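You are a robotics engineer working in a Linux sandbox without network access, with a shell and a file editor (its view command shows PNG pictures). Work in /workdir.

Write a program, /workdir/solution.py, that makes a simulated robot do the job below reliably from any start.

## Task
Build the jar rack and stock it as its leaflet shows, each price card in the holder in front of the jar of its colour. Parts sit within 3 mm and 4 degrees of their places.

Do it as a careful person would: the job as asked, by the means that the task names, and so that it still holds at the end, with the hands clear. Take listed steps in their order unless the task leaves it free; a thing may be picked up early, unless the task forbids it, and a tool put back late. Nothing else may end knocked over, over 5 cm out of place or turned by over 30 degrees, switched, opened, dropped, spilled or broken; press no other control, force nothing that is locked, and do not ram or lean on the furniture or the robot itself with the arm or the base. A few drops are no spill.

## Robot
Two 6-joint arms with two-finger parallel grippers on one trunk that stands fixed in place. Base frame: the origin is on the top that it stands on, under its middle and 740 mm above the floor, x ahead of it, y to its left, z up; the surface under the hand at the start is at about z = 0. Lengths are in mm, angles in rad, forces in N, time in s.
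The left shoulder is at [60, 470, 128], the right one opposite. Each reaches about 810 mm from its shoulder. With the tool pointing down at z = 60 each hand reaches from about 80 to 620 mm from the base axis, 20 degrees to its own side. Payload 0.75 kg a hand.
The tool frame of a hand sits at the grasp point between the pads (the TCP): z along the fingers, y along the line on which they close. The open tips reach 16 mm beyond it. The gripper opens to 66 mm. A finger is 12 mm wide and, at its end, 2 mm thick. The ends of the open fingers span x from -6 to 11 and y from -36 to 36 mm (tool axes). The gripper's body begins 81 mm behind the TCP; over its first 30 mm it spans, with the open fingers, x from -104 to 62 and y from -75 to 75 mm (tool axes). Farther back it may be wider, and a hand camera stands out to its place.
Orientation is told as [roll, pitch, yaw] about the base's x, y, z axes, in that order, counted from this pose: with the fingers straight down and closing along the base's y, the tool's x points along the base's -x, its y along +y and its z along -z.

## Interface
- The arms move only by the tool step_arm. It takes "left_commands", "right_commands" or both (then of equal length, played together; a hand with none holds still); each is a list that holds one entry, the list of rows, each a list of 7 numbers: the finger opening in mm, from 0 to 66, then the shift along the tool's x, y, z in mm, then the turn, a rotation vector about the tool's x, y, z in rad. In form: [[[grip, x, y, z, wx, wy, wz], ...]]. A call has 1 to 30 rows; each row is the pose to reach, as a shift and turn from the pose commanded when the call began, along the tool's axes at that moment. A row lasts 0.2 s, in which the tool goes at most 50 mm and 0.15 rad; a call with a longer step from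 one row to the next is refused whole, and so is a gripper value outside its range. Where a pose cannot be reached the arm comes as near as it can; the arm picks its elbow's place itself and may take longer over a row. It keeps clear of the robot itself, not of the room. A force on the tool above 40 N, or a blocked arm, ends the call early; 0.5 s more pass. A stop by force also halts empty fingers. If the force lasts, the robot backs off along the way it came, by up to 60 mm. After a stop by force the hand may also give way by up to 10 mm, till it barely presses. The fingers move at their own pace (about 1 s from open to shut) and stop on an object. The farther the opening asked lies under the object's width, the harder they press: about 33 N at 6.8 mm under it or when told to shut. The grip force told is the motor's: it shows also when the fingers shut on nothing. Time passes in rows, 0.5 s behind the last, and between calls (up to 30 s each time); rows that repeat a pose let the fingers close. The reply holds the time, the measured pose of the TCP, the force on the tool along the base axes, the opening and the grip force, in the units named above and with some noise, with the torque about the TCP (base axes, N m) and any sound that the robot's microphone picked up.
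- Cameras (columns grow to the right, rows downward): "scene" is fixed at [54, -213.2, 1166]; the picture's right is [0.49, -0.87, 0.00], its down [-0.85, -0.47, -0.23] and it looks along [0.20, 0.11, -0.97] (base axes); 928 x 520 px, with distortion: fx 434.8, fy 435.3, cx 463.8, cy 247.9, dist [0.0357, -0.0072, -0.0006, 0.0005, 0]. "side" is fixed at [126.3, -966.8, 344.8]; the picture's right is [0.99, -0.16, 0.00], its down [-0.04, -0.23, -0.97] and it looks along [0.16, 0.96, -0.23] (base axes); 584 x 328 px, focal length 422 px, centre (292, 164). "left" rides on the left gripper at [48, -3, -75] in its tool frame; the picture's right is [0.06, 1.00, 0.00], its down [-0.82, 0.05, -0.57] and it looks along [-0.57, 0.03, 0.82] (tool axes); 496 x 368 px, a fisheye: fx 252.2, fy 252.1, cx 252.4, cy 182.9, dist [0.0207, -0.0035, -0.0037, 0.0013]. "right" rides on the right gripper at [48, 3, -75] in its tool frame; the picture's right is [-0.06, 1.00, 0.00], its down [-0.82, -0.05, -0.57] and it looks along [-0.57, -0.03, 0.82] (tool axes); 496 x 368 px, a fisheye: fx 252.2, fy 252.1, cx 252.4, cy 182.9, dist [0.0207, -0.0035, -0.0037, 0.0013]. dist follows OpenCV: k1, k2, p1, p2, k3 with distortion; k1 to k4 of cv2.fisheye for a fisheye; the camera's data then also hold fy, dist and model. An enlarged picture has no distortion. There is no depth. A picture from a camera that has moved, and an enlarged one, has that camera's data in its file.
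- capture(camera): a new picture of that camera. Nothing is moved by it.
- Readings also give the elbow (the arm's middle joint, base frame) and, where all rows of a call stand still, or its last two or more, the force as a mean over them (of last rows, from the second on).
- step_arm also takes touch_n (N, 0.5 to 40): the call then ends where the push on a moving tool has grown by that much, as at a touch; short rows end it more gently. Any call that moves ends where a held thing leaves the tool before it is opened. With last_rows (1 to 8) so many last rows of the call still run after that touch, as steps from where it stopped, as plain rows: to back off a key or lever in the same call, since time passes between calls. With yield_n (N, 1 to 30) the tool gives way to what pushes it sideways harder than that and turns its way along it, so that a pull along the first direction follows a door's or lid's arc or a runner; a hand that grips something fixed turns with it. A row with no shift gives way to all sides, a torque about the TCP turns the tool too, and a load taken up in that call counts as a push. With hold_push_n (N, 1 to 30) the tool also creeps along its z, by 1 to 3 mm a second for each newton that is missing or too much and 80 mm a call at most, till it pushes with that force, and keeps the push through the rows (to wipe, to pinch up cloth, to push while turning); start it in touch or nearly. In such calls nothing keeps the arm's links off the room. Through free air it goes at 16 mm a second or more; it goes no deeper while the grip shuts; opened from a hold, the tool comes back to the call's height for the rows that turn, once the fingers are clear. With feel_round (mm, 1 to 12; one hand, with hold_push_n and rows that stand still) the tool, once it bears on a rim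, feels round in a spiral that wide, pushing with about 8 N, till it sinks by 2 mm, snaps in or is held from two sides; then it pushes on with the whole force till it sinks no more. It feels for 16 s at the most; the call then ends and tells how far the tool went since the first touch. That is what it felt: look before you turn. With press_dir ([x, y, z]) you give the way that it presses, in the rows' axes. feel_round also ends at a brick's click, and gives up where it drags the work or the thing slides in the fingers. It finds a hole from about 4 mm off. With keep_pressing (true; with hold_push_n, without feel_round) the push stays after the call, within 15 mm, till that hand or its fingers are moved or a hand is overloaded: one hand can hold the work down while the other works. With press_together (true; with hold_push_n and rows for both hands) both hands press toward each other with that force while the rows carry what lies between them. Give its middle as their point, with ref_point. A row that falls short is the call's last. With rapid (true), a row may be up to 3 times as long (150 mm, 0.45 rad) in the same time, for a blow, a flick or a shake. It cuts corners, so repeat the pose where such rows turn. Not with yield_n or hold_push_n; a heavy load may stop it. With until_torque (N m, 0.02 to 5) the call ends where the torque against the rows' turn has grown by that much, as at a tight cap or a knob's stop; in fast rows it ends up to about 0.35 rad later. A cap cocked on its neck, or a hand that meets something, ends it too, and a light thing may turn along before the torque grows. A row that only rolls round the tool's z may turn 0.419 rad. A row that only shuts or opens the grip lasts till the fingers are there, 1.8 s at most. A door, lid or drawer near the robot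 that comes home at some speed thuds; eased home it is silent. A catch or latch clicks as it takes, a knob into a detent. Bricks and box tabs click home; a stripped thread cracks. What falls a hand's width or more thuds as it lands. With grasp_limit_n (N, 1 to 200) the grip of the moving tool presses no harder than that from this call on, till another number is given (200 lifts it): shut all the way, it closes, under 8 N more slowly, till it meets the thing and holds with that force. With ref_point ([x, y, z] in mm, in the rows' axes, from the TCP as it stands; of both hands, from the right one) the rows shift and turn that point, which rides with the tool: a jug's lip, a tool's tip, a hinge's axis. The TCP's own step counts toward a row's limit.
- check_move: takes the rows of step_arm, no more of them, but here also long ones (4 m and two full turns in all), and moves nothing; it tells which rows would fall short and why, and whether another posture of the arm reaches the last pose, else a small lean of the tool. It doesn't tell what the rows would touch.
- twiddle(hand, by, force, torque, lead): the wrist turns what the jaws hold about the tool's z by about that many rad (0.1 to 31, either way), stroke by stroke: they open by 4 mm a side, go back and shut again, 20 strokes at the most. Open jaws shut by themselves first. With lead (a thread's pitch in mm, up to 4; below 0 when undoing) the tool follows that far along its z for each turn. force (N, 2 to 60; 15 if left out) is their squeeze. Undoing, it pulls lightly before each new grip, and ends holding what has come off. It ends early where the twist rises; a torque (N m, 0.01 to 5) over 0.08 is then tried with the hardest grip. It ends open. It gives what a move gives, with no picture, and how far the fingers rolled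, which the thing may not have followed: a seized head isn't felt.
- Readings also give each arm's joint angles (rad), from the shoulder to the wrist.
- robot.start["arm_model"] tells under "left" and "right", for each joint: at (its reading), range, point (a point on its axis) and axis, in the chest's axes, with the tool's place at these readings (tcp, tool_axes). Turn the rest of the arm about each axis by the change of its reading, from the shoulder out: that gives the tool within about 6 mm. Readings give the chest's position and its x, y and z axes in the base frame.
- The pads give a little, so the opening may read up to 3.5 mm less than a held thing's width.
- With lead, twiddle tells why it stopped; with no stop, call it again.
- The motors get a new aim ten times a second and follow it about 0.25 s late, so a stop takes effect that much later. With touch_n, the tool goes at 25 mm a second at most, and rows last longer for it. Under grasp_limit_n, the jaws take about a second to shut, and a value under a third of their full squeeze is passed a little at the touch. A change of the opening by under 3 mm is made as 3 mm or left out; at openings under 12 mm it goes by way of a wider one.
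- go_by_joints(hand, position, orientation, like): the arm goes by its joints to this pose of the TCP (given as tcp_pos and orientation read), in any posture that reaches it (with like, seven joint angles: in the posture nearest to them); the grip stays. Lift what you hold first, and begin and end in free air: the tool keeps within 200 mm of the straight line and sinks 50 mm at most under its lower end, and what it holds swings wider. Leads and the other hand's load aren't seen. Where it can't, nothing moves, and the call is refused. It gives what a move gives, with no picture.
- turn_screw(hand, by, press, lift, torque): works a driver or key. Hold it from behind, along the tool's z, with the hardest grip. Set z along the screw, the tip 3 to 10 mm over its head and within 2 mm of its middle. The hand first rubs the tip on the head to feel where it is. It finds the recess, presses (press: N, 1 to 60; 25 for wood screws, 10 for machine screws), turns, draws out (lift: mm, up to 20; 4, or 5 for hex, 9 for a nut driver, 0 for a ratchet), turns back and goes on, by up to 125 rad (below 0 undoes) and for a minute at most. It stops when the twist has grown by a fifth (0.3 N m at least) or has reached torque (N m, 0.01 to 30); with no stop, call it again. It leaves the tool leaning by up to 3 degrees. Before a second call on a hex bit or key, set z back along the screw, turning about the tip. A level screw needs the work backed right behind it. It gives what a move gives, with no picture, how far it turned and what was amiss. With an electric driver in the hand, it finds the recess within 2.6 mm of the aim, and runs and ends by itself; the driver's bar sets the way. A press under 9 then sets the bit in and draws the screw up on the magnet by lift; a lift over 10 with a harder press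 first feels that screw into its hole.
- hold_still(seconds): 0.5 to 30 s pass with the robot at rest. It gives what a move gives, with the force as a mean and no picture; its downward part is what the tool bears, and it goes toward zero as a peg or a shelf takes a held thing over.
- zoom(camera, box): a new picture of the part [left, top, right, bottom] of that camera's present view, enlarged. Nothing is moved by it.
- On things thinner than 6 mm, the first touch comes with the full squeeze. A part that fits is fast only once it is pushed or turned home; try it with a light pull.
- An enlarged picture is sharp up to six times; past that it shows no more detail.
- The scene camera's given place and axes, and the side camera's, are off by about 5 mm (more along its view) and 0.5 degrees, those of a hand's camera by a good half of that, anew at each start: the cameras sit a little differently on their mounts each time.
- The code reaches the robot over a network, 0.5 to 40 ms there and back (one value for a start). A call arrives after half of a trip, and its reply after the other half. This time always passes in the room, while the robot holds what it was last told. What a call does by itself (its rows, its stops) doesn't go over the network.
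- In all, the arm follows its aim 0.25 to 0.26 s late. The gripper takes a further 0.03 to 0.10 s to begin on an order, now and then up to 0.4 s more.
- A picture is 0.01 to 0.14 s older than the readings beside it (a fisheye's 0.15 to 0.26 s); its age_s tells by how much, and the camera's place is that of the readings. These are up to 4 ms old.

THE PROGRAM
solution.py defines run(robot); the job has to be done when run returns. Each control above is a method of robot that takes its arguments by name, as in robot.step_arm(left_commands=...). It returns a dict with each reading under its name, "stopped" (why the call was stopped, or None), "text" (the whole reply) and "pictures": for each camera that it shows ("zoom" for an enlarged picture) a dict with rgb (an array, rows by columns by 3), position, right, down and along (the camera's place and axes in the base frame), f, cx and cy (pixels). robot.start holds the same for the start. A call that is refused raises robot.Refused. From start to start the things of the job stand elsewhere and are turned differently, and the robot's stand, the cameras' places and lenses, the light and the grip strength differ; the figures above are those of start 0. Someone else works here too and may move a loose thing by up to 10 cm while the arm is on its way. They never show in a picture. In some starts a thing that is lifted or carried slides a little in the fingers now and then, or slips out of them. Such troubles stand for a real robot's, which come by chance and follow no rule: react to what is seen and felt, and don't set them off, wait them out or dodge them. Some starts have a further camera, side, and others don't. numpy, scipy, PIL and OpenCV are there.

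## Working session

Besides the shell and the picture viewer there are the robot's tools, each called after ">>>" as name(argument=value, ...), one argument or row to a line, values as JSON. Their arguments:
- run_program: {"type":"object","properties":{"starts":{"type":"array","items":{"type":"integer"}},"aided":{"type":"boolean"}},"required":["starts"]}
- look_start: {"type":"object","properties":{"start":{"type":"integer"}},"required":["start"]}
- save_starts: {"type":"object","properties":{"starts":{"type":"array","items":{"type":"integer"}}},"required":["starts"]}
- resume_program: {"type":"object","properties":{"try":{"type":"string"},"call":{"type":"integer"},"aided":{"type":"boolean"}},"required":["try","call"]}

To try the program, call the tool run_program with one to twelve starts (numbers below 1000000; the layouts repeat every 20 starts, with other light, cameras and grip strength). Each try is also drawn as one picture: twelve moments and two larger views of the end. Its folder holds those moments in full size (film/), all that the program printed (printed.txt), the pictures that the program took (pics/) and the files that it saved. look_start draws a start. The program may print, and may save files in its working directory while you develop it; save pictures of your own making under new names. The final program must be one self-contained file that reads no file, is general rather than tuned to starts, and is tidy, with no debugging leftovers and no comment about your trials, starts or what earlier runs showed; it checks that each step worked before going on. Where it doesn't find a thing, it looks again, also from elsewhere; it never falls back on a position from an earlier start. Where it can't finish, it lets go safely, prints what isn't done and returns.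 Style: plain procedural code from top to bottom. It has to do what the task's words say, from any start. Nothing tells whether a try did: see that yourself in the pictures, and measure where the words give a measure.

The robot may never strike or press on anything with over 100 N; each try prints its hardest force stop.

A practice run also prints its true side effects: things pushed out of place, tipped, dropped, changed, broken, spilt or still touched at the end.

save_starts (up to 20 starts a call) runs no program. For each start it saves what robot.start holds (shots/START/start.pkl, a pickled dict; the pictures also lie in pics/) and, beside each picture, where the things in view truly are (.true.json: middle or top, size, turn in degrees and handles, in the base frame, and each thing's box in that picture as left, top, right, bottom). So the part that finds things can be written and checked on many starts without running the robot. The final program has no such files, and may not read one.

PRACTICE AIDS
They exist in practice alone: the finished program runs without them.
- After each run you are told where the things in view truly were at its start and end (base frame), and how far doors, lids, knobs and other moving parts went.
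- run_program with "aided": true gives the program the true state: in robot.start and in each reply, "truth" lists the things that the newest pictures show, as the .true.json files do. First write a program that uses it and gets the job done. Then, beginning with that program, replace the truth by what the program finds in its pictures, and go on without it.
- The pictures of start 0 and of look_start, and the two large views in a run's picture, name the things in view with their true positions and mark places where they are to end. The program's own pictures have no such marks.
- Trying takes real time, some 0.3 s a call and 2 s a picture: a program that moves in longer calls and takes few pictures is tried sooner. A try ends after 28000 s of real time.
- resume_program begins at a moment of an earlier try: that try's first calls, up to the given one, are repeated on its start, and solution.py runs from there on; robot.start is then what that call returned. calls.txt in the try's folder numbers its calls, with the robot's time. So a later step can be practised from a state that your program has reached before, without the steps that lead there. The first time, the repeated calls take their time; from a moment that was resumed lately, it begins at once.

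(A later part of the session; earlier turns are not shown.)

```bash
cd /workdir; cat src/f_job.py
```

```text
# ---------------------------------------------------------------- taking and seating

GRIPPED = np.array([0.004, 0.02, 0.004, 1.5, 0.6, 1.5])
CREEPING = np.array([0.003, 0.008, 0.003, 0.5, 0.1, 0.5])
SLIDING = np.array([0.005, 0.06, 0.005, 2.5, 0.3, 2.5])


def sweep(hand, poses):
    """The balls of an arm at each of the poses, as one set."""
    middles, radii = arm_balls(links(hand, solve(hand, poses)[0]), ARMS[hand]['gap'], load_of(hand))
    return middles.reshape(-1, 3), np.tile(np.maximum(radii, 7), len(middles))


def make_way(robot, hand, poses):
    """Parks the other hand if it is near where this one has to go."""
    other, (middles, radii) = OTHER[hand], sweep(hand, poses)
    if not held_by(other) and apart(middles[None], radii, *present_balls(other))[0] < 30:
        park(robot, other)


def approach(robot, hand, poses):
    make_way(robot, hand, poses)
    try:
        travel(robot, hand, poses[0])
    except NoWay:
        if held_by(OTHER[hand]):
            raise
        park(robot, OTHER[hand])
        travel(robot, hand, poses[0])


def clamp(hand, name, hold):
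    """Makes a part ride on the hand, lined up with the pads that have shut on it."""
    if THINGS[name]['parent'] not in SIDE:
        TAKEN_FROM[name] = THINGS[name]['parent'], inv(where(THINGS[name]['parent'])) @ where(name)
    local = inv(where(hand)) @ where(name)
    if kind(name) == 'jar':
        across = np.cross(local[:3, 2], np.cross([0, 1, 0], local[:3, 2]))
    else:
        across = local[:3, :3] @ hold[:3, 1]
    local = nudge(np.r_[np.cross(across * np.sign(across[1]), [0, 1, 0]), 0, 0, 0]) @ local
    local[1, 3] = 0 if kind(name) == 'jar' else inv(hold)[1, 3]
    looser = {'shelf': [8, 1, 1, 1, 1, 1], 'jar': [3, 0.6, 1, 1, 1, 1], 'panel': 1, 'sign': 1, 'card': 1}
    put(name, hand, local, GRIPPED * looser.get(style(name, hold), [8, 3, 2, 1, 1, 1]))


def stance(name):
    """Where a part is to be gripped: as it stands, but upright for a card that leans in its holder."""
    thing = THINGS[name]
    return where(thing['parent']) @ thing['local'] if thing['parent'] in ROWS and kind(name) == 'card' else where(name)


def close_on(robot, hand, name, hold):
    """Brings the open hand round a part, checking twice that it is still there, and shuts it."""
    k = ARMS[hand]['style'] = style(name, hold)
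    grip(robot, hand, OPENING[k])
    approach(robot, hand, stance(name) @ hold @ np.array([BACK_OFF, np.eye(4)]))
    for back, share in ((45, 1), (22, 0.3)):
        glide(robot, hand, stance(name) @ hold @ pose((0, 0, -back)), 2, 2)
        unsettle(name, share)
        share, count = agreement(inspect(robot, name, hand, 1.0), [name])
        if share < 0.4 and count > 3:
            raise Setback('the %s is not where it was' % name)
    glide(robot, hand, stance(name) @ hold @ pose((0, 0, -5)), 1.5, 2, 5)
    glide(robot, hand, stance(name) @ hold, 0.7 if kind(name) == 'card' else 1.0, 3, 3)
    log('at grip', name, turn_of(inv(where(name) @ hold) @ where(hand)) / DEG, (inv(where(name) @ hold) @ where(hand))[:3, 3])  # dev
    grip(robot, hand, 0)
    log('gap %.1f' % ARMS[hand]['gap'])  # dev
    if not -4 < ARMS[hand]['gap'] - WIDTH[k] < 2.5:
        gap = ARMS[hand]['gap']
        let_go(robot, hand)
        raise Setback('the fingers shut to %.0f mm on the %s' % (gap, name))
    clamp(hand, name, hold)


def let_go(robot, hand):
    grip(robot, hand, max(ARMS[hand]['opening'], OPENING[ARMS[hand]['style']]))
    start = where(hand)
    for back in (20, 45):
        glide(robot, hand, start @ pose((0, 0, -back)), step=6)


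def check_load(hand, name, drift=CREEPING):
    """Checks by the fingers that a part is still held, and allows for it to have crept in them."""
    if ARMS[hand]['gap'] < WIDTH[ARMS[hand]['style']] - 4:
        drop(hand)
    loosen(name, drift)


def lift(robot, hand, name):
    start = where(hand)
    for height in (20, LIFT[kind(name)]):
        glide(robot, hand, shifted(start, UP * height), step=3 + height / 8)
    check_load(hand, name)


def release(robot, hand, name, parent, local):
    k = kind(name)
    put(name, parent, local, SEATED[k] if parent else ON_TABLE * [1, 1, k != 'jar', 0.5, 0.5, 1])
    let_go(robot, hand)


def pass_on(robot, giver, name, seat):
    """Passes a part from hand to hand in the air."""
    given, taker = inv(where(name)) @ where(giver), OTHER[giver]
    total, _, taken, T = plan_pass(name, giver, given[None], np.zeros(1), seat)
    if not np.isfinite(total):
        raise Setback('no way to pass the %s to the other hand' % name)
    approach(robot, giver, (T @ given)[None])
    check_load(giver, name, SLIDING)
    inspect(robot, name, giver, 0.8, taker)
    close_on(robot, taker, name, taken)
    let_go(robot, giver)
    check_load(taker, name)


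def rock(robot, hand, target, pivot):
    """Rocks a part that has caught in a funnel, pressing on it lightly."""
    changes = [np.r_[0, 0, 0.012 * np.sin(1.5 * a), 1.6 * np.cos(a), 1.6 * np.sin(a), 0] for a in np.arange(16) * np.pi / 4]
    steer(robot, hand, solve(hand, [nudge(change, pivot) @ target for change in changes] + [target])[0], 0)


def lower(robot, hand, name, seat):
    """Lowers a hovering part into its seat. Where it catches, it is rocked, then lifted and tried
    a little to the side. Returns whether it has gone home."""
    goal, k, aside = seat @ inv(where(name)) @ where(hand), kind(name), np.zeros(3)

    def height():
        return (where(hand) - goal)[2, 3]

    for rim, aim in zip(RIMS[k], [below + 2 for below in RIMS[k][1:]] + [LAST_AIM[k]]):
        home = max(aim, 0) + (3 if aim == LAST_AIM[k] and k in ('card', 'jar') else 5)
        for attempt in range(6):
            if attempt:
                angle = attempt * (2.4 if k in ('panel', 'card', 'jar') else np.pi)
                aside = seat[:3, :3] @ [np.cos(angle), np.sin(angle), 0] * (0.5 + 0.25 * attempt)
                glide(robot, hand, shifted(where(hand), UP * (rim + 5 - height())), step=4, learning=0)
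            glide(robot, hand, shifted(goal, aside + UP * (rim + 3)), 0.6, 5 if rim == RIMS[k][0] else 2, 4)
            log('  hover %.1f' % height(), (inv(seat) @ where(name))[:2, 3])  # dev
            before = np.inf
            while max(aim, 0) + 1.2 < height() < before - 2:
                before = height()
                glide(robot, hand, shifted(goal, aside + UP * max(aim, before - 9)), step=3, learning=0)
                log('  sink %.1f' % height(), (inv(seat) @ where(name))[:2, 3])  # dev
                if max(home, before - 2) < height() < rim - 1.2:
                    rock(robot, hand, shifted(goal, aside + UP * max(aim, before - 12)), seat[:3, 3])
                    log('  sink r%.1f' % height(), (inv(seat) @ where(name))[:2, 3])  # dev
            if height() < max(rim - 5, home):
                break
        if height() > home:
            return False
    steer(robot, hand, [ARMS[hand]['q']], 0)
    return True


def set_down(robot, hand, name, parent, local):
    """Carries a held part to a place on the base or the table, lowers it there and lets go."""

    def hand_stations():
        return stations(name, where(parent) @ local) @ inv(where(name)) @ where(hand)

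    approach(robot, hand, hand_stations())
    for station in (0, 1):
        glide(robot, hand, hand_stations()[station], 2, 2, 6)
        check_load(hand, name, (SLIDING, CREEPING)[station])
        if parent:
            unsettle(parent, 1 if station == 0 else 0.2)
        way = hand_stations()
        seen = inspect(robot, name, parent, (1.2, 0.5)[station], OTHER[hand], sweep(hand, np.r_[way, way[2:] @ BACK_OFF]))
        if agreement(seen, [name])[0] < 0.35:
            raise Setback('the %s is not where it should be in the hand' % name)
        if parent and agreement(seen, family(parent))[0] < 0.35:
            raise Setback('the %s is not where it was' % parent)
        if not np.isfinite(way_cost(hand, OPENING[kind(name)], hand_stations()[None], scenery([name]), -4.5)[0]):
            raise Setback('the %s cannot be set down as it is held' % name)
    home = lower(robot, hand, name, where(parent) @ local)
    if parent:
        unsettle(parent)
    if not home:
        glide(robot, hand, hand_stations()[0], 3, 2, 5)
        raise Setback('the %s does not go into its place' % name)
    release(robot, hand, name, parent, local)


def misfit(robot, name):
    """Measures how far a part is off its seat: its middle in mm, and its turn in degrees."""
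    support, k = SEATS[name][0], kind(name)
    put(name, support, THINGS[name]['local'], SEATED[k] + np.array([0.015, 0.015, 0, 0.2, 0.2, 2]) * (0.25 if k == 'jar' else 1))
    helper = min(SIDE, key=lambda hand: norm((where(hand) - where(name))[:3, 3]))
    share, count = agreement(inspect(robot, name, support, 0.5 if k == 'card' else 0.9, helper), [name])
    log('seated', name, share, count, STATE[AT[name]][:3] / DEG, STATE[AT[name]][3:])  # dev
    if share < 0.4:
        raise Setback('the %s is not to be seen in its place' % name)
    error = nudge(STATE[AT[name]])
    middle = THINGS[name]['local'][:3, :3] @ SHAPES[name]['bounds'].mean(0)
    return norm(apply(error, middle[None]) - middle), norm(turn_of(error)) / DEG


def sits(robot, name):
    """Whether a part is seen to sit in its place, with a margin."""
    if THINGS[name]['parent'] != SEATS[name][0]:
        return False
    off, turned = misfit(robot, name)
    if off > 2.5 or turned > 3:
        return False
    put(name, SEATS[name][0], THINGS[name]['local'], SEATED[kind(name)])
    return True


def take(robot, name):
    """Shuts the hand that suits best on a part, and returns that hand."""
    support, local = SEATS[name]
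    for k in (kind(name), 'flat ' + kind(name))[:1 if kind(name) in STANDS_ALONE else 2]:
        cost, hand, hold = plan_take(name, stance(name), where(support) @ local, *GRIPS[k])
        log('plan', name, cost, hand, hold if hold is None else hold[:3, 3])  # dev
        if np.isfinite(cost):
            close_on(robot, hand, name, hold)
            return hand
    raise Setback('the %s is out of reach' % name)


def deliver(robot, name):
    """Brings a part from wherever it is to its seat, till it is seen to sit there."""
    support, local = SEATS[name]
    for _ in range(7):
        if name in LOST:
            raise Setback('the %s is not to be seen' % name)
        if sits(robot, name):
            return
        seat, hand = where(support) @ local, THINGS[name]['parent']
        if hand not in SIDE:
            only_leans = hand == support and kind(name) == 'card' and norm((where(name) - seat)[:3, 3]) < 2
            hand = take(robot, name)
            if only_leans:
                release(robot, hand, name, support, local)
                continue
            lift(robot, hand, name)
        hold = inv(where(name)) @ where(hand)
        cost, turned = seat_cost(hand, name, seat, hold[None], -3.5)
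        if np.isfinite(cost[0]):
            set_down(robot, hand, name, support, inv(where(support)) @ turned[0])
            continue
        spot = plan_rest(name, hand, hold, seat) if kind(name) in STANDS_ALONE else None
        if spot is not None:
            set_down(robot, hand, name, None, spot)
        else:
            pass_on(robot, hand, name, seat)
    raise Setback('the %s does not come to sit in its place' % name)


def set_aside(robot, name):
    """Puts a jar or a shelf on a free place of the table."""
    hand = THINGS[name]['parent']
    if hand is None:
        return
    if hand not in SIDE:
        hand = take(robot, name)
        lift(robot, hand, name)
    spot = plan_rest(name, hand, inv(where(name)) @ where(hand))
    if spot is None:
        raise Setback('there is no room to put the %s down' % name)
    set_down(robot, hand, name, None, spot)


def is_there(robot, name):
    """Whether the scene camera finds nothing against the place where a thing is held to stand."""
    unsettle(name)
    share, count = agreement([look_at(robot, 'scene', name)], family(name))
    return share > 0.35 or count < 8


def review(robot, *names):
    """Checks with the scene camera that the things on the table are in their places, the named
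    ones closely, and finds again those that have been moved."""
    shares = absorb(snap(robot, 'scene'))
    on_table = [name for name in THINGS if THINGS[name]['parent'] is None and (name not in LOST or name not in SEATS)]
    seen = {name: agreement([shares], family(name)) for name in on_table}
    moved = [name for name in on_table if (name in names or seen[name][0] < 0.3 < 0.15 * seen[name][1]) and not is_there(robot, name)]
    fallen = [name for name in moved if THINGS[name]['local'][2, 2] < 1]
    log('moved', moved) if moved else None  # dev
    LOST.update(fallen, survey(robot, [name for name in moved if name not in fallen]))


def find_fallen(robot, name):
    """Looks for a part that may lie anyhow, from afar with the scene camera and then with a hand's."""
    near, reach = hull_of(name).mean(0) * [1, 1, 0] + UP * 25, 60 + np.ptp(SHAPES[name]['bounds'], axis=0).max() / 2
    corners = np.array(list(itertools.product((-1, 1), (-1, 1), (0, 0.5))))
    view = snap(robot, 'scene')
    patch = stain(view, name, near)
    if patch:
        near = sight_line(view, patch[0], near)
    put(name, None, flat(*near[:2]), ASTRAY)
    views = [snap(robot, 'scene', near + reach * corners)]
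    hand = min(SIDE, key=lambda hand: norm(near - shoulder(hand)))
    Q = viewpoints(hand, near, 130 + reach, 200 + reach, 1500)
    sights = (links(hand, Q)[:, 5] @ CAMERAS[hand]['mount'])[:, :3, 3] - near
    sights /= norm(sights, axis=1)[:, None]
    overhead = views[0]['T'][:3, 3] - near
    grip(robot, hand, 66)
    travel(robot, hand, links(hand, Q[(np.abs(sights @ overhead / norm(overhead) - 0.8) - sights[:, 2]).argmin()])[0, 5])
    views.append(snap(robot, hand, near + reach * corners))
    put(name, None, flat(0, 0, -500), ASTRAY)
    absorb(views[1])
    stains = [stain(view, name, near) for view in views]
    trace_stains(views, stains, name, near)  # dev
    if stains[1]:
        poses = free_poses(*zip(*[pair for pair in zip(views, stains) if pair[1]]), name, near)
        if try_guesses(views[1], name, [(None, T, ASTRAY) for T in poses], 0.45):
            put(name, None, where(name), ASTRAY)
            return agreement(inspect(robot, name, None, 1.5, hand), [name])[0] > 0.45
    put(name, None, flat(*near[:2]), ASTRAY)
    return False


def find_in_place(robot, name):
    """Looks for a part where it is held to be, in its seat, and where it stood before."""
    for parent, local in ((THINGS[name]['parent'], THINGS[name]['local']), SEATS[name], TAKEN_FROM.get(name, SEATS[name])):
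        if parent or kind(name) in STANDS_ALONE:
            view = snap(robot, 'scene', apply(where(parent) @ local, SHAPES[name]['hull']), 15)
            guess = (parent, local, ASTRAY) if parent else (None, flat(*local[:2, 3], 0, np.arctan2(local[1, 0], local[0, 0])), ON_TABLE)
            dump([name])  # dev
            found = try_guesses(view, name, [guess], 0.5)
            trace_fit(view, name)  # dev
            if found:
                return True
    return False


def recover(robot, name, attempt):
    """Brings the hands clear after a setback, and looks where things are now."""
    for hand in SIDE:
        if not held_by(hand) and clearance(hand, ARMS[hand]['q'], ARMS[hand]['gap'], scenery())[0] < 12:
            let_go(robot, hand)
    if THINGS[name]['parent'] not in SIDE:
        for hand in SIDE:
            park(robot, hand)
    review(robot, carrier(name), 'base')
    if (name in LOST or THINGS[name]['parent'] in THINGS) and len(family(name)) == 1:
        LOST.add(name)
        if (attempt % 3 and find_in_place(robot, name) or find_fallen(robot, name) or find_in_place(robot, name)
                or kind(name) in STANDS_ALONE and not survey(robot, [name])):
            LOST.remove(name)
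        log('found', name, name not in LOST, THINGS[name]['parent'], where(name)[:3, 3], np.arccos(where(name)[2, 2].clip(-1, 1)) / DEG)  # dev


def persist(robot, step, name):
    """Does a step on a part, and tries anew after each setback."""
    SHUNNED.update({hand: [] for hand in SIDE})
    for attempt in range(6):
        try:
            if attempt:
                recover(robot, name, attempt)
            return step(robot, name)
        except (Setback, robot.Refused) as setback:
            for hand in SIDE:
                SHUNNED[hand].append(ARMS[hand]['q'])
            log('SETBACK', setback, traceback.extract_tb(setback.__traceback__)[-2].name)  # dev
            print('Setback: %s.' % setback)
    raise Setback('the %s cannot be put in its place' % name)


def get_ready(robot):
    """Finds the things of the job, and learns the errors of the arms and the cameras."""
    begin(robot.start)
    rise(robot)
    missing = survey(robot, ['panel stand', 'card stand', 'sign stand', 'base', *ROWS, *JARS])
    if missing:
        raise Setback('not found: ' + ', '.join(missing))
    unpin()
    for hand in SIDE:
        calibrate(robot, hand)
    persist(robot, read_cards, 'card stand')


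def build(robot):
    """Seats the parts in the leaflet's order. The cards are checked again before and after the jars."""
    frame = [name for name in SEATS if name not in CARDS + JARS]
    for step, name in enumerate(frame + CARDS + CARDS + JARS):
        if step < DEV.get('step', 0): continue  # dev
        checkpoint(robot, step)  # dev
        if THINGS[name]['parent'] != SEATS[name][0]:
            persist(robot, review, carrier(name))
        persist(robot, deliver, name)
    checkpoint(robot, 99)  # dev
    for _ in range(4):
        leaning = [card for card in CARDS if not persist(robot, sits, card)]
        if not leaning:
            return
        for card in leaning:
            jar = card.replace('card', 'jar')
            persist(robot, set_aside, jar)
            persist(robot, deliver, card)
            persist(robot, deliver, jar)
    raise Setback('the cards do not stay upright')


def stand_clear(robot):
    """Sets down whatever a hand still holds, and parks the hands."""
    for hand in SIDE:
        if held_by(hand):
            persist(robot, set_aside, held_by(hand))
    for hand in SIDE:
        if clearance(hand, ARMS[hand]['q'], ARMS[hand]['gap'], scenery())[0] < 12:
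            let_go(robot, hand)
        park(robot, hand)


def run(robot):
    try:
        if not resume(robot):  # dev
            get_ready(robot)
        build(robot)
        print('The rack is built and stocked.')
    except (Setback, robot.Refused) as setback:
        log('GIVE UP', setback)  # dev
        undone = [name for name, seat in SEATS.items() if THINGS.get(name, {}).get('parent') != seat[0]]
        print('Giving up: %s. Not in place: %s.' % (setback, ', '.join(undone) or 'nothing else'))
    try:
        stand_clear(robot)
    except (Setback, robot.Refused) as setback:
        print('The hands could not be brought clear: %s.' % setback)
```

```bash
cd /workdir; cat src/b_see.py
```

```text
# ---------------------------------------------------------------- cameras

CAMERAS = {}  # camera -> its lens, its given pose (on the hand, or in the room) and its white balance


def given_pose(picture):
    U, _, Vt = np.linalg.svd(np.c_[picture['right'], picture['down'], picture['along']])
    return pose(picture['position'], U @ Vt)


def lens(picture):
    size = np.array(np.shape(picture['rgb'])[1::-1])
    return dict({key: picture.get(key) for key in ('f', 'cx', 'cy', 'dist', 'model')},
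                fy=picture.get('fy', picture['f']), size=size)


def locate_camera(camera):
    mount = CAMERAS[camera]['mount']
    T, J = locate(camera if camera in SIDE else None)
    block = camera + ' camera' if camera in SIDE else camera
    J[:, AT[block]] = twist(T[:3, :3], (T @ mount)[:3, 3])
    return T @ nudge(STATE[AT[block]], mount[:3, 3]) @ mount, J


def project(view, points):
    p = (points - view['T'][:3, 3]) @ view['T'][:3, :3]
    uv, k = p[..., :2] / np.maximum(p[..., 2:], 1e-3), view['dist']
    if view['model'] == 'fisheye':
        r = norm(p[..., :2], axis=-1, keepdims=True) + 1e-9
        t = np.minimum(np.arctan2(r, p[..., 2:]), 1.5)
        uv = p[..., :2] / r * t * np.polyval([*k[::-1], 1], t * t)
    elif k is not None:
        r2, mixed = np.minimum((uv * uv).sum(-1, keepdims=True), 3), np.array([k[3], k[2]])
        uv = uv * (np.polyval([k[4], k[1], k[0], 1], r2) + 2 * (uv @ mixed)[..., None]) + r2 * mixed
    return uv * [view['f'], view['fy']] + [view['cx'] - 0.5, view['cy'] - 0.5]


def balance(camera, rgb):
    """Sets a camera's white balance so that the bulk of the picture comes out grey."""
    pixels = np.reshape(rgb, (-1, 3))[::7].astype(float)
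    pixels = pixels[(pixels.mean(1) > np.median(pixels)) & (pixels.max(1) < 250)]
    tint = np.median(pixels / pixels.mean(1, keepdims=True), axis=0)
    CAMERAS[camera]['gain'] = np.float32([0.97, 1, 1.03] / tint)


def make_view(camera, picture):
    given = (ARMS[camera]['read'] if camera in SIDE else np.eye(4)) @ CAMERAS[camera]['mount']
    image = cv2.GaussianBlur(np.float32(picture['rgb']), (0, 0), 0.7) * CAMERAS[camera]['gain']
    view = dict(lens(picture), camera=camera, image=image, swing=inv(given) @ given_pose(picture))
    view['T'] = locate_camera(camera)[0] @ view['swing']
    return view


def snap(robot, camera, points=None, border=12):
    """A new picture: the whole view, or an enlargement round the points."""
    if points is not None:
        view = dict(CAMERAS[camera], T=locate_camera(camera)[0])
        uv, size = project(view, points), view['size']
        low, high = (uv.min(0) - border).clip(0, size), (uv.max(0) + border).clip(0, size)
        aspect = size / size[0] if camera == 'scene' else np.ones(2)
        half = aspect * max(((high - low) / aspect).max(), size[0] / 6) / 2
        if (half < size / 2).all():
            middle = ((low + high) / 2).clip(half, size - half)
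            reply = robot.zoom(camera=camera, box=np.r_[middle - half, middle + half].tolist())
            return make_view(camera, reply['pictures']['zoom'])
    return make_view(camera, robot.capture(camera=camera)['pictures'][camera])


# ---------------------------------------------------------------- edges

def chroma(rgb):
    r, g, b = rgb[..., 0], rgb[..., 1], rgb[..., 2]
    return (r - (g + b) / 2 + 0.866j * (g - b)) / (r + g + b + 15)


HUES = chroma(np.array(list(COLOURS.values()), float))
BRIGHTNESS = np.array([2] * len(COLOURS) + list(GREYS.values()))


def likeness(chromas, material):
    """How well colours match a coloured material, from 0 to 1."""
    ratio = chromas / HUES[material]
    strength = np.abs(ratio)
    match = np.clip((strength - 0.4) / 0.3, 0, 1) * np.clip((0.5 - np.abs(np.angle(ratio))) / 0.25, 0, 1)
    return match * np.where(material == MATERIALS.index('wood'), np.clip((2.2 - strength) / 0.4, 0, 1), 1)


def cast(S, T, eye, rays):
    """Where rays first meet a shape (in lengths of the ray), and on which plane."""
    eye, rays = (eye - T[:3, 3]) @ T[:3, :3], rays @ T[:3, :3] + 1e-12
    depth, plane = np.full(len(rays), np.inf), np.zeros(len(rays), int)
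    crossings = (S['bounds'][:, None] - eye) / rays
    k = np.flatnonzero(crossings.min(0).max(1).clip(0) <= crossings.max(0).min(1))
    if len(k):
        slope = np.float32(rays[k] @ S['normal'].T) + np.float32(1e-12)
        t = np.float32(S['offset'] - S['normal'] @ eye) / slope
        inward = np.where(slope < 0, t, -np.inf)
        enter = np.maximum.reduceat(inward, S['first'], 1)
        enter[(enter > np.minimum.reduceat(np.where(slope > 0, t, np.inf), S['first'], 1)) | (enter < 0)] = np.inf
        depth[k] = enter.min(1)
        plane[k] = np.where(S['piece'] == enter.argmin(1)[:, None], inward, -np.inf).argmax(1)
    return depth, plane


def hidden(eye, points, middles, radii):
    """Which of the points lie behind one of the balls."""
    clear = norm(middles - eye, axis=1) > radii + 10
    middles, radii, reach = middles[clear] - eye, radii[clear], norm(points - eye, axis=1)[:, None]
    along = (points - eye) @ middles.T / reach
    return (((middles ** 2).sum(1) - along ** 2 < (radii + 2) ** 2) & (along > 0) & (along < reach + radii)).any(1)


def outline(view, names, spacing=6, arms=None):
    """Points on the edges of the named things that the view should show, with what lies on each side."""
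    eye, poses, found = view['T'][:3, 3], {name: where(name) for name in THINGS}, []
    for body, name in enumerate(names):
        S, T = SHAPES[name], poses[name]
        sight = S['point'] - (eye - T[:3, 3]) @ T[:3, :3]
        front1, front2 = (sight * S['face1']).sum(1) < 0, (sight * S['face2']).sum(1) < 0
        crease = front1 & front2 & (np.abs((S['face1'] - S['face2']) @ T[2, :3]) > 0.5)
        k = np.flatnonzero(((front1 != front2) | crease) & (S['paint'] != MATERIALS.index('glass')))
        scale = view['f'] * norm(np.cross(sight[k], S['tangent'][k]), axis=1) / (sight[k] ** 2).sum(1)
        k = k[(S['rank'][k] < 1.5 * scale / spacing) & (S['inset'][k] * scale > 1.5)]
        found.append((np.full(len(k), body), apply(T, S['point'][k]), S['tangent'][k] @ T[:3, :3].T,
                      S['paint'][k], S['edge'][k] + 1000 * body))
    body, X, tangent, paint, edge = map(np.concatenate, zip(*found))
    uv = project(view, X)
    k = (uv > 4).all(1) & (uv < view['size'] - 5).all(1) & ((X - eye) @ view['T'][:3, 2] > 15)
    for middles, radii in arms or map(present_balls, SIDE):
        k[k] = ~hidden(eye, X[k], middles, radii)
    body, X, tangent, paint, edge, uv = (a[k] for a in (body, X, tangent, paint, edge, uv))
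    n, reach = len(X), norm(X - eye, axis=1)
    across = np.cross(X - eye, tangent)
    across *= (1.3 * reach / view['f'] / norm(across, axis=1))[:, None]
    rays = np.vstack([X - across, X + across]) - eye
    depth, facing, hit = np.full(2 * n, np.inf), np.ones(2 * n), np.full(2 * n, -1)
    sides = np.full(2 * n, MATERIALS.index('table'))
    for name, T in poses.items():
        S = SHAPES[name]
        t, plane = cast(S, T, eye, rays)
        k = t < depth
        depth[k], facing[k] = t[k], S['normal'][plane[k]] @ T[2, :3]
        sides[k], hit[k] = S['material'][S['piece'][plane[k]]], names.index(name) if name in names else -1
    beyond, slack = (depth.reshape(2, n) - 1) * reach, np.maximum(2, 5 * reach / view['f'])
    sides, hit, facing = sides.reshape(2, n), hit.reshape(2, n), facing.reshape(2, n) - 0.6 * (beyond > slack + 1)
    own = (hit == body) & (np.abs(beyond) < 3 * slack) & (sides == paint)
    k = own.any(0) & (beyond.min(0) > -slack)
    k &= ((sides[0] != sides[1]) | (np.abs(facing[0] - facing[1]) > 0.5)) & (sides != MATERIALS.index('glass')).all(0)
    A = np.stack([project(view, X[k] + 0.05 * axis) - uv[k] for axis in np.eye(3)], -1) / 0.05
    normal = np.einsum('nij,nj->ni', A, tangent[k])[:, ::-1] * [1, -1]
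    normal *= (np.sign(np.einsum('ni,nij,nj->n', normal, A, across[k])) / norm(normal, axis=1))[:, None]
    _, same, count = np.unique(edge[k], return_inverse=True, return_counts=True)
    return dict(body=body[k], point=X[k], uv=uv[k], normal=normal, slope=np.einsum('ni,nij->nj', normal, A),
                sides=sides[:, k], facing=facing[:, k], scale=view['f'] / reach[k], mates=count[same],
                outward=own[0, k] - 1. * own[1, k], telling=np.where(sides[0, k] == sides[1, k], 0.2, 1))


def edge_peaks(view, edges, reach):
    """The places and qualities of fitting edges in the picture, along each point's normal."""
    line = edges['uv'][:, None] + np.arange(-reach - 3, reach + 4)[:, None] * edges['normal'][:, None]
    along = edges['normal'][:, None, ::-1] * [1, -1]
    rgb = sum(cv2.remap(view['image'], np.float32(line + s * along), None, cv2.INTER_LINEAR,
                        borderMode=cv2.BORDER_REPLICATE) for s in (-1.2, 0, 1.2)) / 3
    sides, chromas, step = edges['sides'][..., None], chroma(rgb), rgb[:, 4:-2] - rgb[:, 2:-4]
    first, second = (likeness(chromas, m % len(HUES)) * (m < len(HUES)) for m in sides)
    same, plain = sides[0] == sides[1], (sides >= len(HUES)).all(0)
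    rise = np.where(same, np.diff(edges['facing'], axis=0).T, BRIGHTNESS[sides[1]] - BRIGHTNESS[sides[0]])
    size = np.where(same | plain, (step.mean(2) * np.sign(rise)).clip(0), norm(step, axis=2) / 1.73)
    before, after = np.s_[:, :-6], np.s_[:, 6:]
    grey = np.clip((0.2 - np.abs(chromas)) / 0.06, 0, 1)
    uniform = np.where(plain, grey, first)
    change = np.maximum((first[before] - first[after]) * np.where(sides[1] < len(HUES), 1, 0.3 + 0.7 * grey[after]),
                        (second[after] - second[before]) * np.where(sides[0] < len(HUES), 1, 0.3 + 0.7 * grey[before]))
    trust = np.where(same | plain, np.minimum(uniform[before], uniform[after]), np.clip(1.5 * change, 0, 1))
    strength = (size * trust / (rgb.mean((1, 2))[:, None] + 25))[:, 1:-1]
    left, centre, right = size[:, :-2], size[:, 1:-1], size[:, 2:]
    peak = (centre >= left) & (centre > right) & (strength > 0.025)
    place = np.arange(1 - reach, reach) + 0.5 * (left - right) / np.minimum(left - 2 * centre + right, -1e-6)
    return place * peak, strength / (strength + 0.08) * peak


def edge_rows(edges, names, camera_J, L):
    """How far each edge point moves along its normal, in pixels, with the whitened state of the
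    filter, and as each thing seems to swell a little by blur and glare."""
    rows, J = np.c_[np.cross(edges['point'], edges['slope']), edges['slope']], np.zeros((len(edges['body']), len(STATE)))
    for body in np.unique(edges['body']):
        J[edges['body'] == body] = rows[edges['body'] == body] @ (locate(names[body])[1] - camera_J)
    swell = edges['outward'] * np.hypot(0.4, 0.2 * edges['scale'])
    return np.c_[J @ L, swell[:, None] * (edges['body'][:, None] == np.arange(len(names)))]


def edge_weights(edges):
    return 1 / (0.6 + (0.12 + (0.22 * edges['scale']) ** 2) * edges['mates'] / 2)


def root(covariance):
    values, vectors = np.linalg.eigh(covariance)
    return vectors * np.sqrt(values.clip(1e-14))


def search(G, here, spread, quality, telling):
    """The state near here under which most edge points meet an edge, bred from random tries."""
    reach, k = (quality.shape[1] + 1) // 2, RANDOM.permutation(len(G))[:350]
    spread, best = spread * (norm(G, axis=0) * spread > 0.7 * np.sqrt(len(G))), here[None]
    gaps = np.abs(np.arange(2 * reach - 1) - np.arange(-12, 13)[:, None]).clip(0, 2 * reach - 2)
    for scale in (1, 0.6, 0.4, 0.25, 0.15, 0.08, 0.04):
        fading = np.exp(-0.5 * (np.arange(-12, 13) / (1.5 + scale * reach / 16)) ** 2)
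        smooth = (np.float32(quality[k] * telling[k, None])[:, gaps] * np.float32(fading[:, None])).max(1)
        a, b, c = best[RANDOM.integers(len(best), size=(3, 1200))]
        steps = RANDOM.normal(0, scale * spread, a.shape) * RANDOM.uniform(scale > 0.9, 1.2, (len(a), 1))
        tries = np.vstack([best, a + (b - c) * RANDOM.uniform(-1, 1, (len(a), 1)).clip(0) + steps])
        at = np.clip(np.rint((tries - here) @ G[k].T).astype(int) + reach - 1, 0, 2 * reach - 2)
        score = smooth[np.arange(len(k)), at].sum(1) / telling[k].sum() - 0.002 * (tries ** 2).sum(1)
        best = tries[np.argsort(-score)[:8 + int(60 * scale)]]
    return best[:4].mean(0)


def fit(view, names):
    """Moves the state so that the things' edges meet the picture. Gives the new covariance and,
    for each thing, the share of its edge points that were met and their number."""
    start, L, white = STATE.copy(), root(COVARIANCE), np.zeros(len(STATE))
    for narrowing in 0.35 ** np.arange(5):
        T, camera_J = locate_camera(view['camera'])
        view['T'] = T @ view['swing']
        edges = outline(view, names)
        n = len(edges['body'])
        if n < 6:
            STATE[:] = start
            return COVARIANCE.copy(), {name: (0, 0) for name in names}
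        G = edge_rows(edges, names, camera_J, L)
        sizes, V = np.linalg.eigh(G.T @ G / n)
        V = V[:, sizes > min(1e-4, sizes[-3])]
        G, V = G @ V, V[:len(STATE)]
        here = V.T @ white
        reach = int(np.clip(3 + 2.5 * narrowing * np.percentile(norm(G, axis=1), 85), 5, 80))
        place, quality = edge_peaks(view, edges, reach)
        z = search(G, here, narrowing, quality, edges['telling']) if reach > 8 else here
        for sigma in np.geomspace(max(2, reach / 8), 1, 8):
            odds = quality * np.exp(-0.5 * ((place - (G @ (z - here))[:, None]) / sigma) ** 2)
            total = odds.sum(1) + 1e-9
            offset = (odds * place).sum(1) / total
            scatter = (odds * (place - offset[:, None]) ** 2).sum(1) / total
            met = total / (total + 0.05) / (1 + scatter / (0.25 * sigma ** 2 + 0.2))
            weighted = G.T * met * edge_weights(edges)
            information = weighted @ G + np.eye(len(z))
            z = np.linalg.solve(information, weighted @ (offset + G @ here))
        white = V @ z
        STATE[:] = start + L @ white
        if reach <= 8 and np.abs(G @ (z - here)).max() < 2.5:
            break
    view.update(edges=edges, met=met)  # dev
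    telling = edges['telling'] * (edges['body'] == np.arange(len(names))[:, None])
    shares = dict(zip(names, zip(telling @ met / (telling.sum(1) + 1e-9), telling.sum(1))))
    return COVARIANCE - L @ V @ (np.eye(len(z)) - inv(information)) @ V.T @ L.T, shares


def absorb(view, names=None, least=0.4):
    """Feeds a picture to the filter, leaving out things that are not where they should be."""
    names, start, shares = list(names or THINGS), STATE.copy(), {}
    dump(names)  # dev
    while names:
        covariance, latest = fit(view, names)
        shares.update(latest)
        amiss = [name for name in names if latest[name][1] > 0 and latest[name][0] < least]
        if sum(latest[name][1] * latest[name][0] for name in amiss) < 3:
            COVARIANCE[:] = covariance
            break
        STATE[:] = start
        names = [name for name in names if name not in amiss]
    trace(view, shares)  # dev
    return shares


# ---------------------------------------------------------------- finding things on the table

GRID = np.stack(np.meshgrid(np.arange(-40, 760, 3.), np.arange(-570, 780, 3.), [0.], indexing='ij'), -1)[:, :, 0]


def covered(view, names):
    """A mask of the pixels that the arms and the named things take up."""
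    mask = np.zeros(view['size'][::-1], np.uint8)
    feet = (np.array([shoulder(hand) * [1, 1, 0] for hand in SIDE]), np.full(2, 85.))
    for middle, radius in zip(*map(np.concatenate, zip(feet, *map(present_balls, SIDE)))):
        if (middle - view['T'][:3, 3]) @ view['T'][:3, 2] > radius + 40:
            size = (radius + 4) * view['f'] / norm(middle - view['T'][:3, 3])
            cv2.circle(mask, project(view, middle).clip(-1e4, 1e4).astype(int).tolist(), int(size), 1, -1)
    for name in names:
        corners = project(view, apply(where(name), SHAPES[name]['hull'])).clip(-1e4, 1e4)
        cv2.fillConvexPoly(mask, cv2.convexHull(np.int32(corners + 0.5)), 1)
    return mask


def matching(rgb, known, materials):
    """How well the known pixels match the first of the materials, or less so one of the others."""
    if materials[0] in GREYS:
        light = np.log(rgb.mean(2) + 5)
        light = (light - np.median(light[known])) / (0.3 if materials[0] == 'white' else -0.45)
        return np.float32(light.clip(-0.5, 1) * (np.abs(chroma(rgb)) < 0.12) * known)
    likenesses = [likeness(chroma(rgb), MATERIALS.index(m)) * (1 if m == materials[0] else 0.6) for m in materials]
    return np.float32(np.max(likenesses, 0) * known)


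def patches(view, without, left, materials, length, width, height, count=4):
    """The best places and turns (up to a half turn) of a rectangle of these materials at this height,
    no farther left than given."""
    points = GRID + UP * height
    uv = project(view, points)
    rgb = cv2.remap(view['image'], np.float32(uv), None, cv2.INTER_LINEAR)
    known = (uv > 0).all(2) & (uv < view['size'] - 1).all(2) & ((GRID[..., 0] < 575) | (GRID[..., 1] > -70))
    known &= GRID[..., 1] < left + 270 * (materials[0] in GREYS)
    others = [name for name in THINGS if name not in without and (materials[0] in GREYS or kind(name) not in ('base', 'shelf'))]
    known &= cv2.remap(covered(view, others), np.float32(uv), None, cv2.INTER_NEAREST) == 0
    match, found = matching(rgb, known, materials), []
    inner, outer = (np.rint(np.array([width, length]) / 3).astype(int) + rim for rim in (0, 8))
    for yaw in np.arange(0, np.pi, 8 / max(length, width)) if length != width else [0]:
        c, s, middle = np.cos(yaw), np.sin(yaw), np.array(match.shape[::-1]) / 2
        M = np.array([[c, s], [-s, c]])
        M = np.c_[M, middle - M @ [270, 270]]
        turned = cv2.warpAffine(match, M, (540, 540), flags=cv2.INTER_LINEAR | cv2.WARP_INVERSE_MAP)
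        inside, whole = (cv2.boxFilter(turned, -1, size.tolist(), normalize=False) for size in (inner, outer))
        score = inside / inner.prod() - 0.8 * (whole - inside) / (outer.prod() - inner.prod())
        for _ in range(count):
            _, best, _, at = cv2.minMaxLoc(score)
            cv2.circle(score, at, int(max(length, width) / 8) + 4, -1, -1)
            found.append((best, *(GRID[0, 0, :2] + 3 * (M @ [*at, 1])[::-1]), yaw))
    kept = []
    for best, x, y, yaw in sorted(found, reverse=True):
        if best > 0.15 and all(np.hypot(x - k[1], y - k[2]) > 0.5 * max(width, 50) + 0.1 * length for k in kept):
            kept.append((best, x, y, yaw))
    return kept[:count]


def stain(view, name, near):
    """The pixels of the patch that has a part's colour and size and belongs to no other thing, near
    a place. Also gives the pixels that tell nothing, and how many pixels there are to a mm."""
    S, scale = SHAPES[name], view['f'] / norm(near - view['T'][:3, 3])
    unknown = covered(view, [other for other in THINGS if other != name and 'stand' not in other
                             and other.split()[0] == name.split()[0]]) > 0
    mask = np.uint8(matching(view['image'], ~unknown, [MATERIALS[S['material'][0]]]) > 0.5)
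    mask = cv2.morphologyEx(mask, cv2.MORPH_CLOSE, np.ones((int(6 * scale) | 1,) * 2))
    count, labels, stats, middles = cv2.connectedComponentsWithStats(cv2.morphologyEx(mask, cv2.MORPH_OPEN, np.ones((3, 3))))
    size = np.sort(np.ptp(S['bounds'], axis=0))[1:] * scale
    ratio = stats[:, cv2.CC_STAT_AREA] / (0.5 * size.prod())
    score = np.minimum(ratio, 2 / ratio).clip(0, 1) * np.exp(-norm(middles - project(view, near), axis=1) / scale / 300)
    best = score[1:].argmax() + 1 if count > 1 else 0
    if not best or score[best] < 0.06:
        return None
    return np.isin(labels, 1 + np.flatnonzero(norm(middles[1:] - middles[best], axis=1) < 0.6 * size[1])), unknown, scale


def sight_line(view, pixels, near):
    """The point on the line of sight through the middle of some pixels that lies as high as a given one."""
    middle, point = np.argwhere(pixels).mean(0)[::-1], np.array(near, float)
    for _ in range(8):
        slope = project(view, point + np.eye(3)[:2]) - project(view, point)
        point[:2] += np.linalg.solve(slope.T, middle - project(view, point)).clip(-80, 80)
    return point


def free_poses(views, stains, name, near):
    """Poses of any tilt in which a part fills its patches in the views, the best first."""
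    S = SHAPES[name]
    points = RANDOM.uniform(*S['bounds'], (6000, 3))
    points = points[(np.maximum.reduceat(points @ S['normal'].T - S['offset'], S['first'], 1) < 0).any(1)][:110]
    middle, size, targets = points.mean(0), np.ptp(S['bounds'], axis=0).max(), []
    for view, (pixels, unknown, scale) in zip(views, stains):
        samples = RANDOM.choice(np.argwhere(pixels)[:, ::-1], 60) / scale
        targets.append((view, scale, cv2.distanceTransform(np.uint8(~pixels & ~unknown), cv2.DIST_L2, 3) / scale, np.float32(samples)))

    def misfits(T):
        X = apply(T, points - middle)
        total = (-2 - X[..., 2].min(1)).clip(0)
        for view, scale, gaps, samples in targets:
            uv = project(view, X).clip(0, view['size'] - 1)
            total += gaps[uv[..., 1].astype(int), uv[..., 0].astype(int)].clip(0, size / 4).mean(1)
            total += cdist(uv.reshape(-1, 2) / scale, samples).reshape(len(T), -1, 60).min(1).clip(size / 25, size / 4).mean(1)
        return total

    def tries(count, angle, shift):
        T = shifted(np.tile(np.eye(4), (count, 1, 1)), RANDOM.normal(0, shift, (count, 3)))
        T[:, :3, :3] = Rotation.from_rotvec(RANDOM.normal(0, angle, (count, 3))).as_matrix()
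        return T

    heights = np.array([sight_line(views[0], stains[0][0], near * [1, 1, 0] + UP * z) for z in range(0, 200, 5)])
    middles = np.argwhere(stains[-1][0]).mean(0)[::-1]
    start = heights[norm(project(views[-1], heights) - middles, axis=1).argmin() if len(views) > 1 else 3]
    T = shifted(tries(1500, 2.5, size / 20), start)
    T = T[np.argsort(misfits(T))[:40]]
    for scale in np.geomspace(1, 0.06, 24):
        changes = tries(16 * len(T), 0.3 * scale, (4 + size / 15) * scale).reshape(len(T), 16, 4, 4)
        changes[:, 0] = np.eye(4)
        changes[..., :3, :3], changes[..., :3, 3] = changes[..., :3, :3] @ T[:, None, :3, :3], changes[..., :3, 3] + T[:, None, :3, 3]
        cost = misfits(changes.reshape(-1, 4, 4)).reshape(len(T), 16)
        T = changes[range(len(T)), cost.argmin(1)]
    kept = []
    for candidate in T[np.argsort(cost.min(1))]:
        axes = np.s_[:3, 2:3] if kind(name) == 'jar' else np.s_[:3, :3]
        if all(norm((candidate - other)[axes]) > 0.4 for other in kept):
            kept.append(candidate)
    return [T @ pose(-middle) for T in kept[:6]]
```

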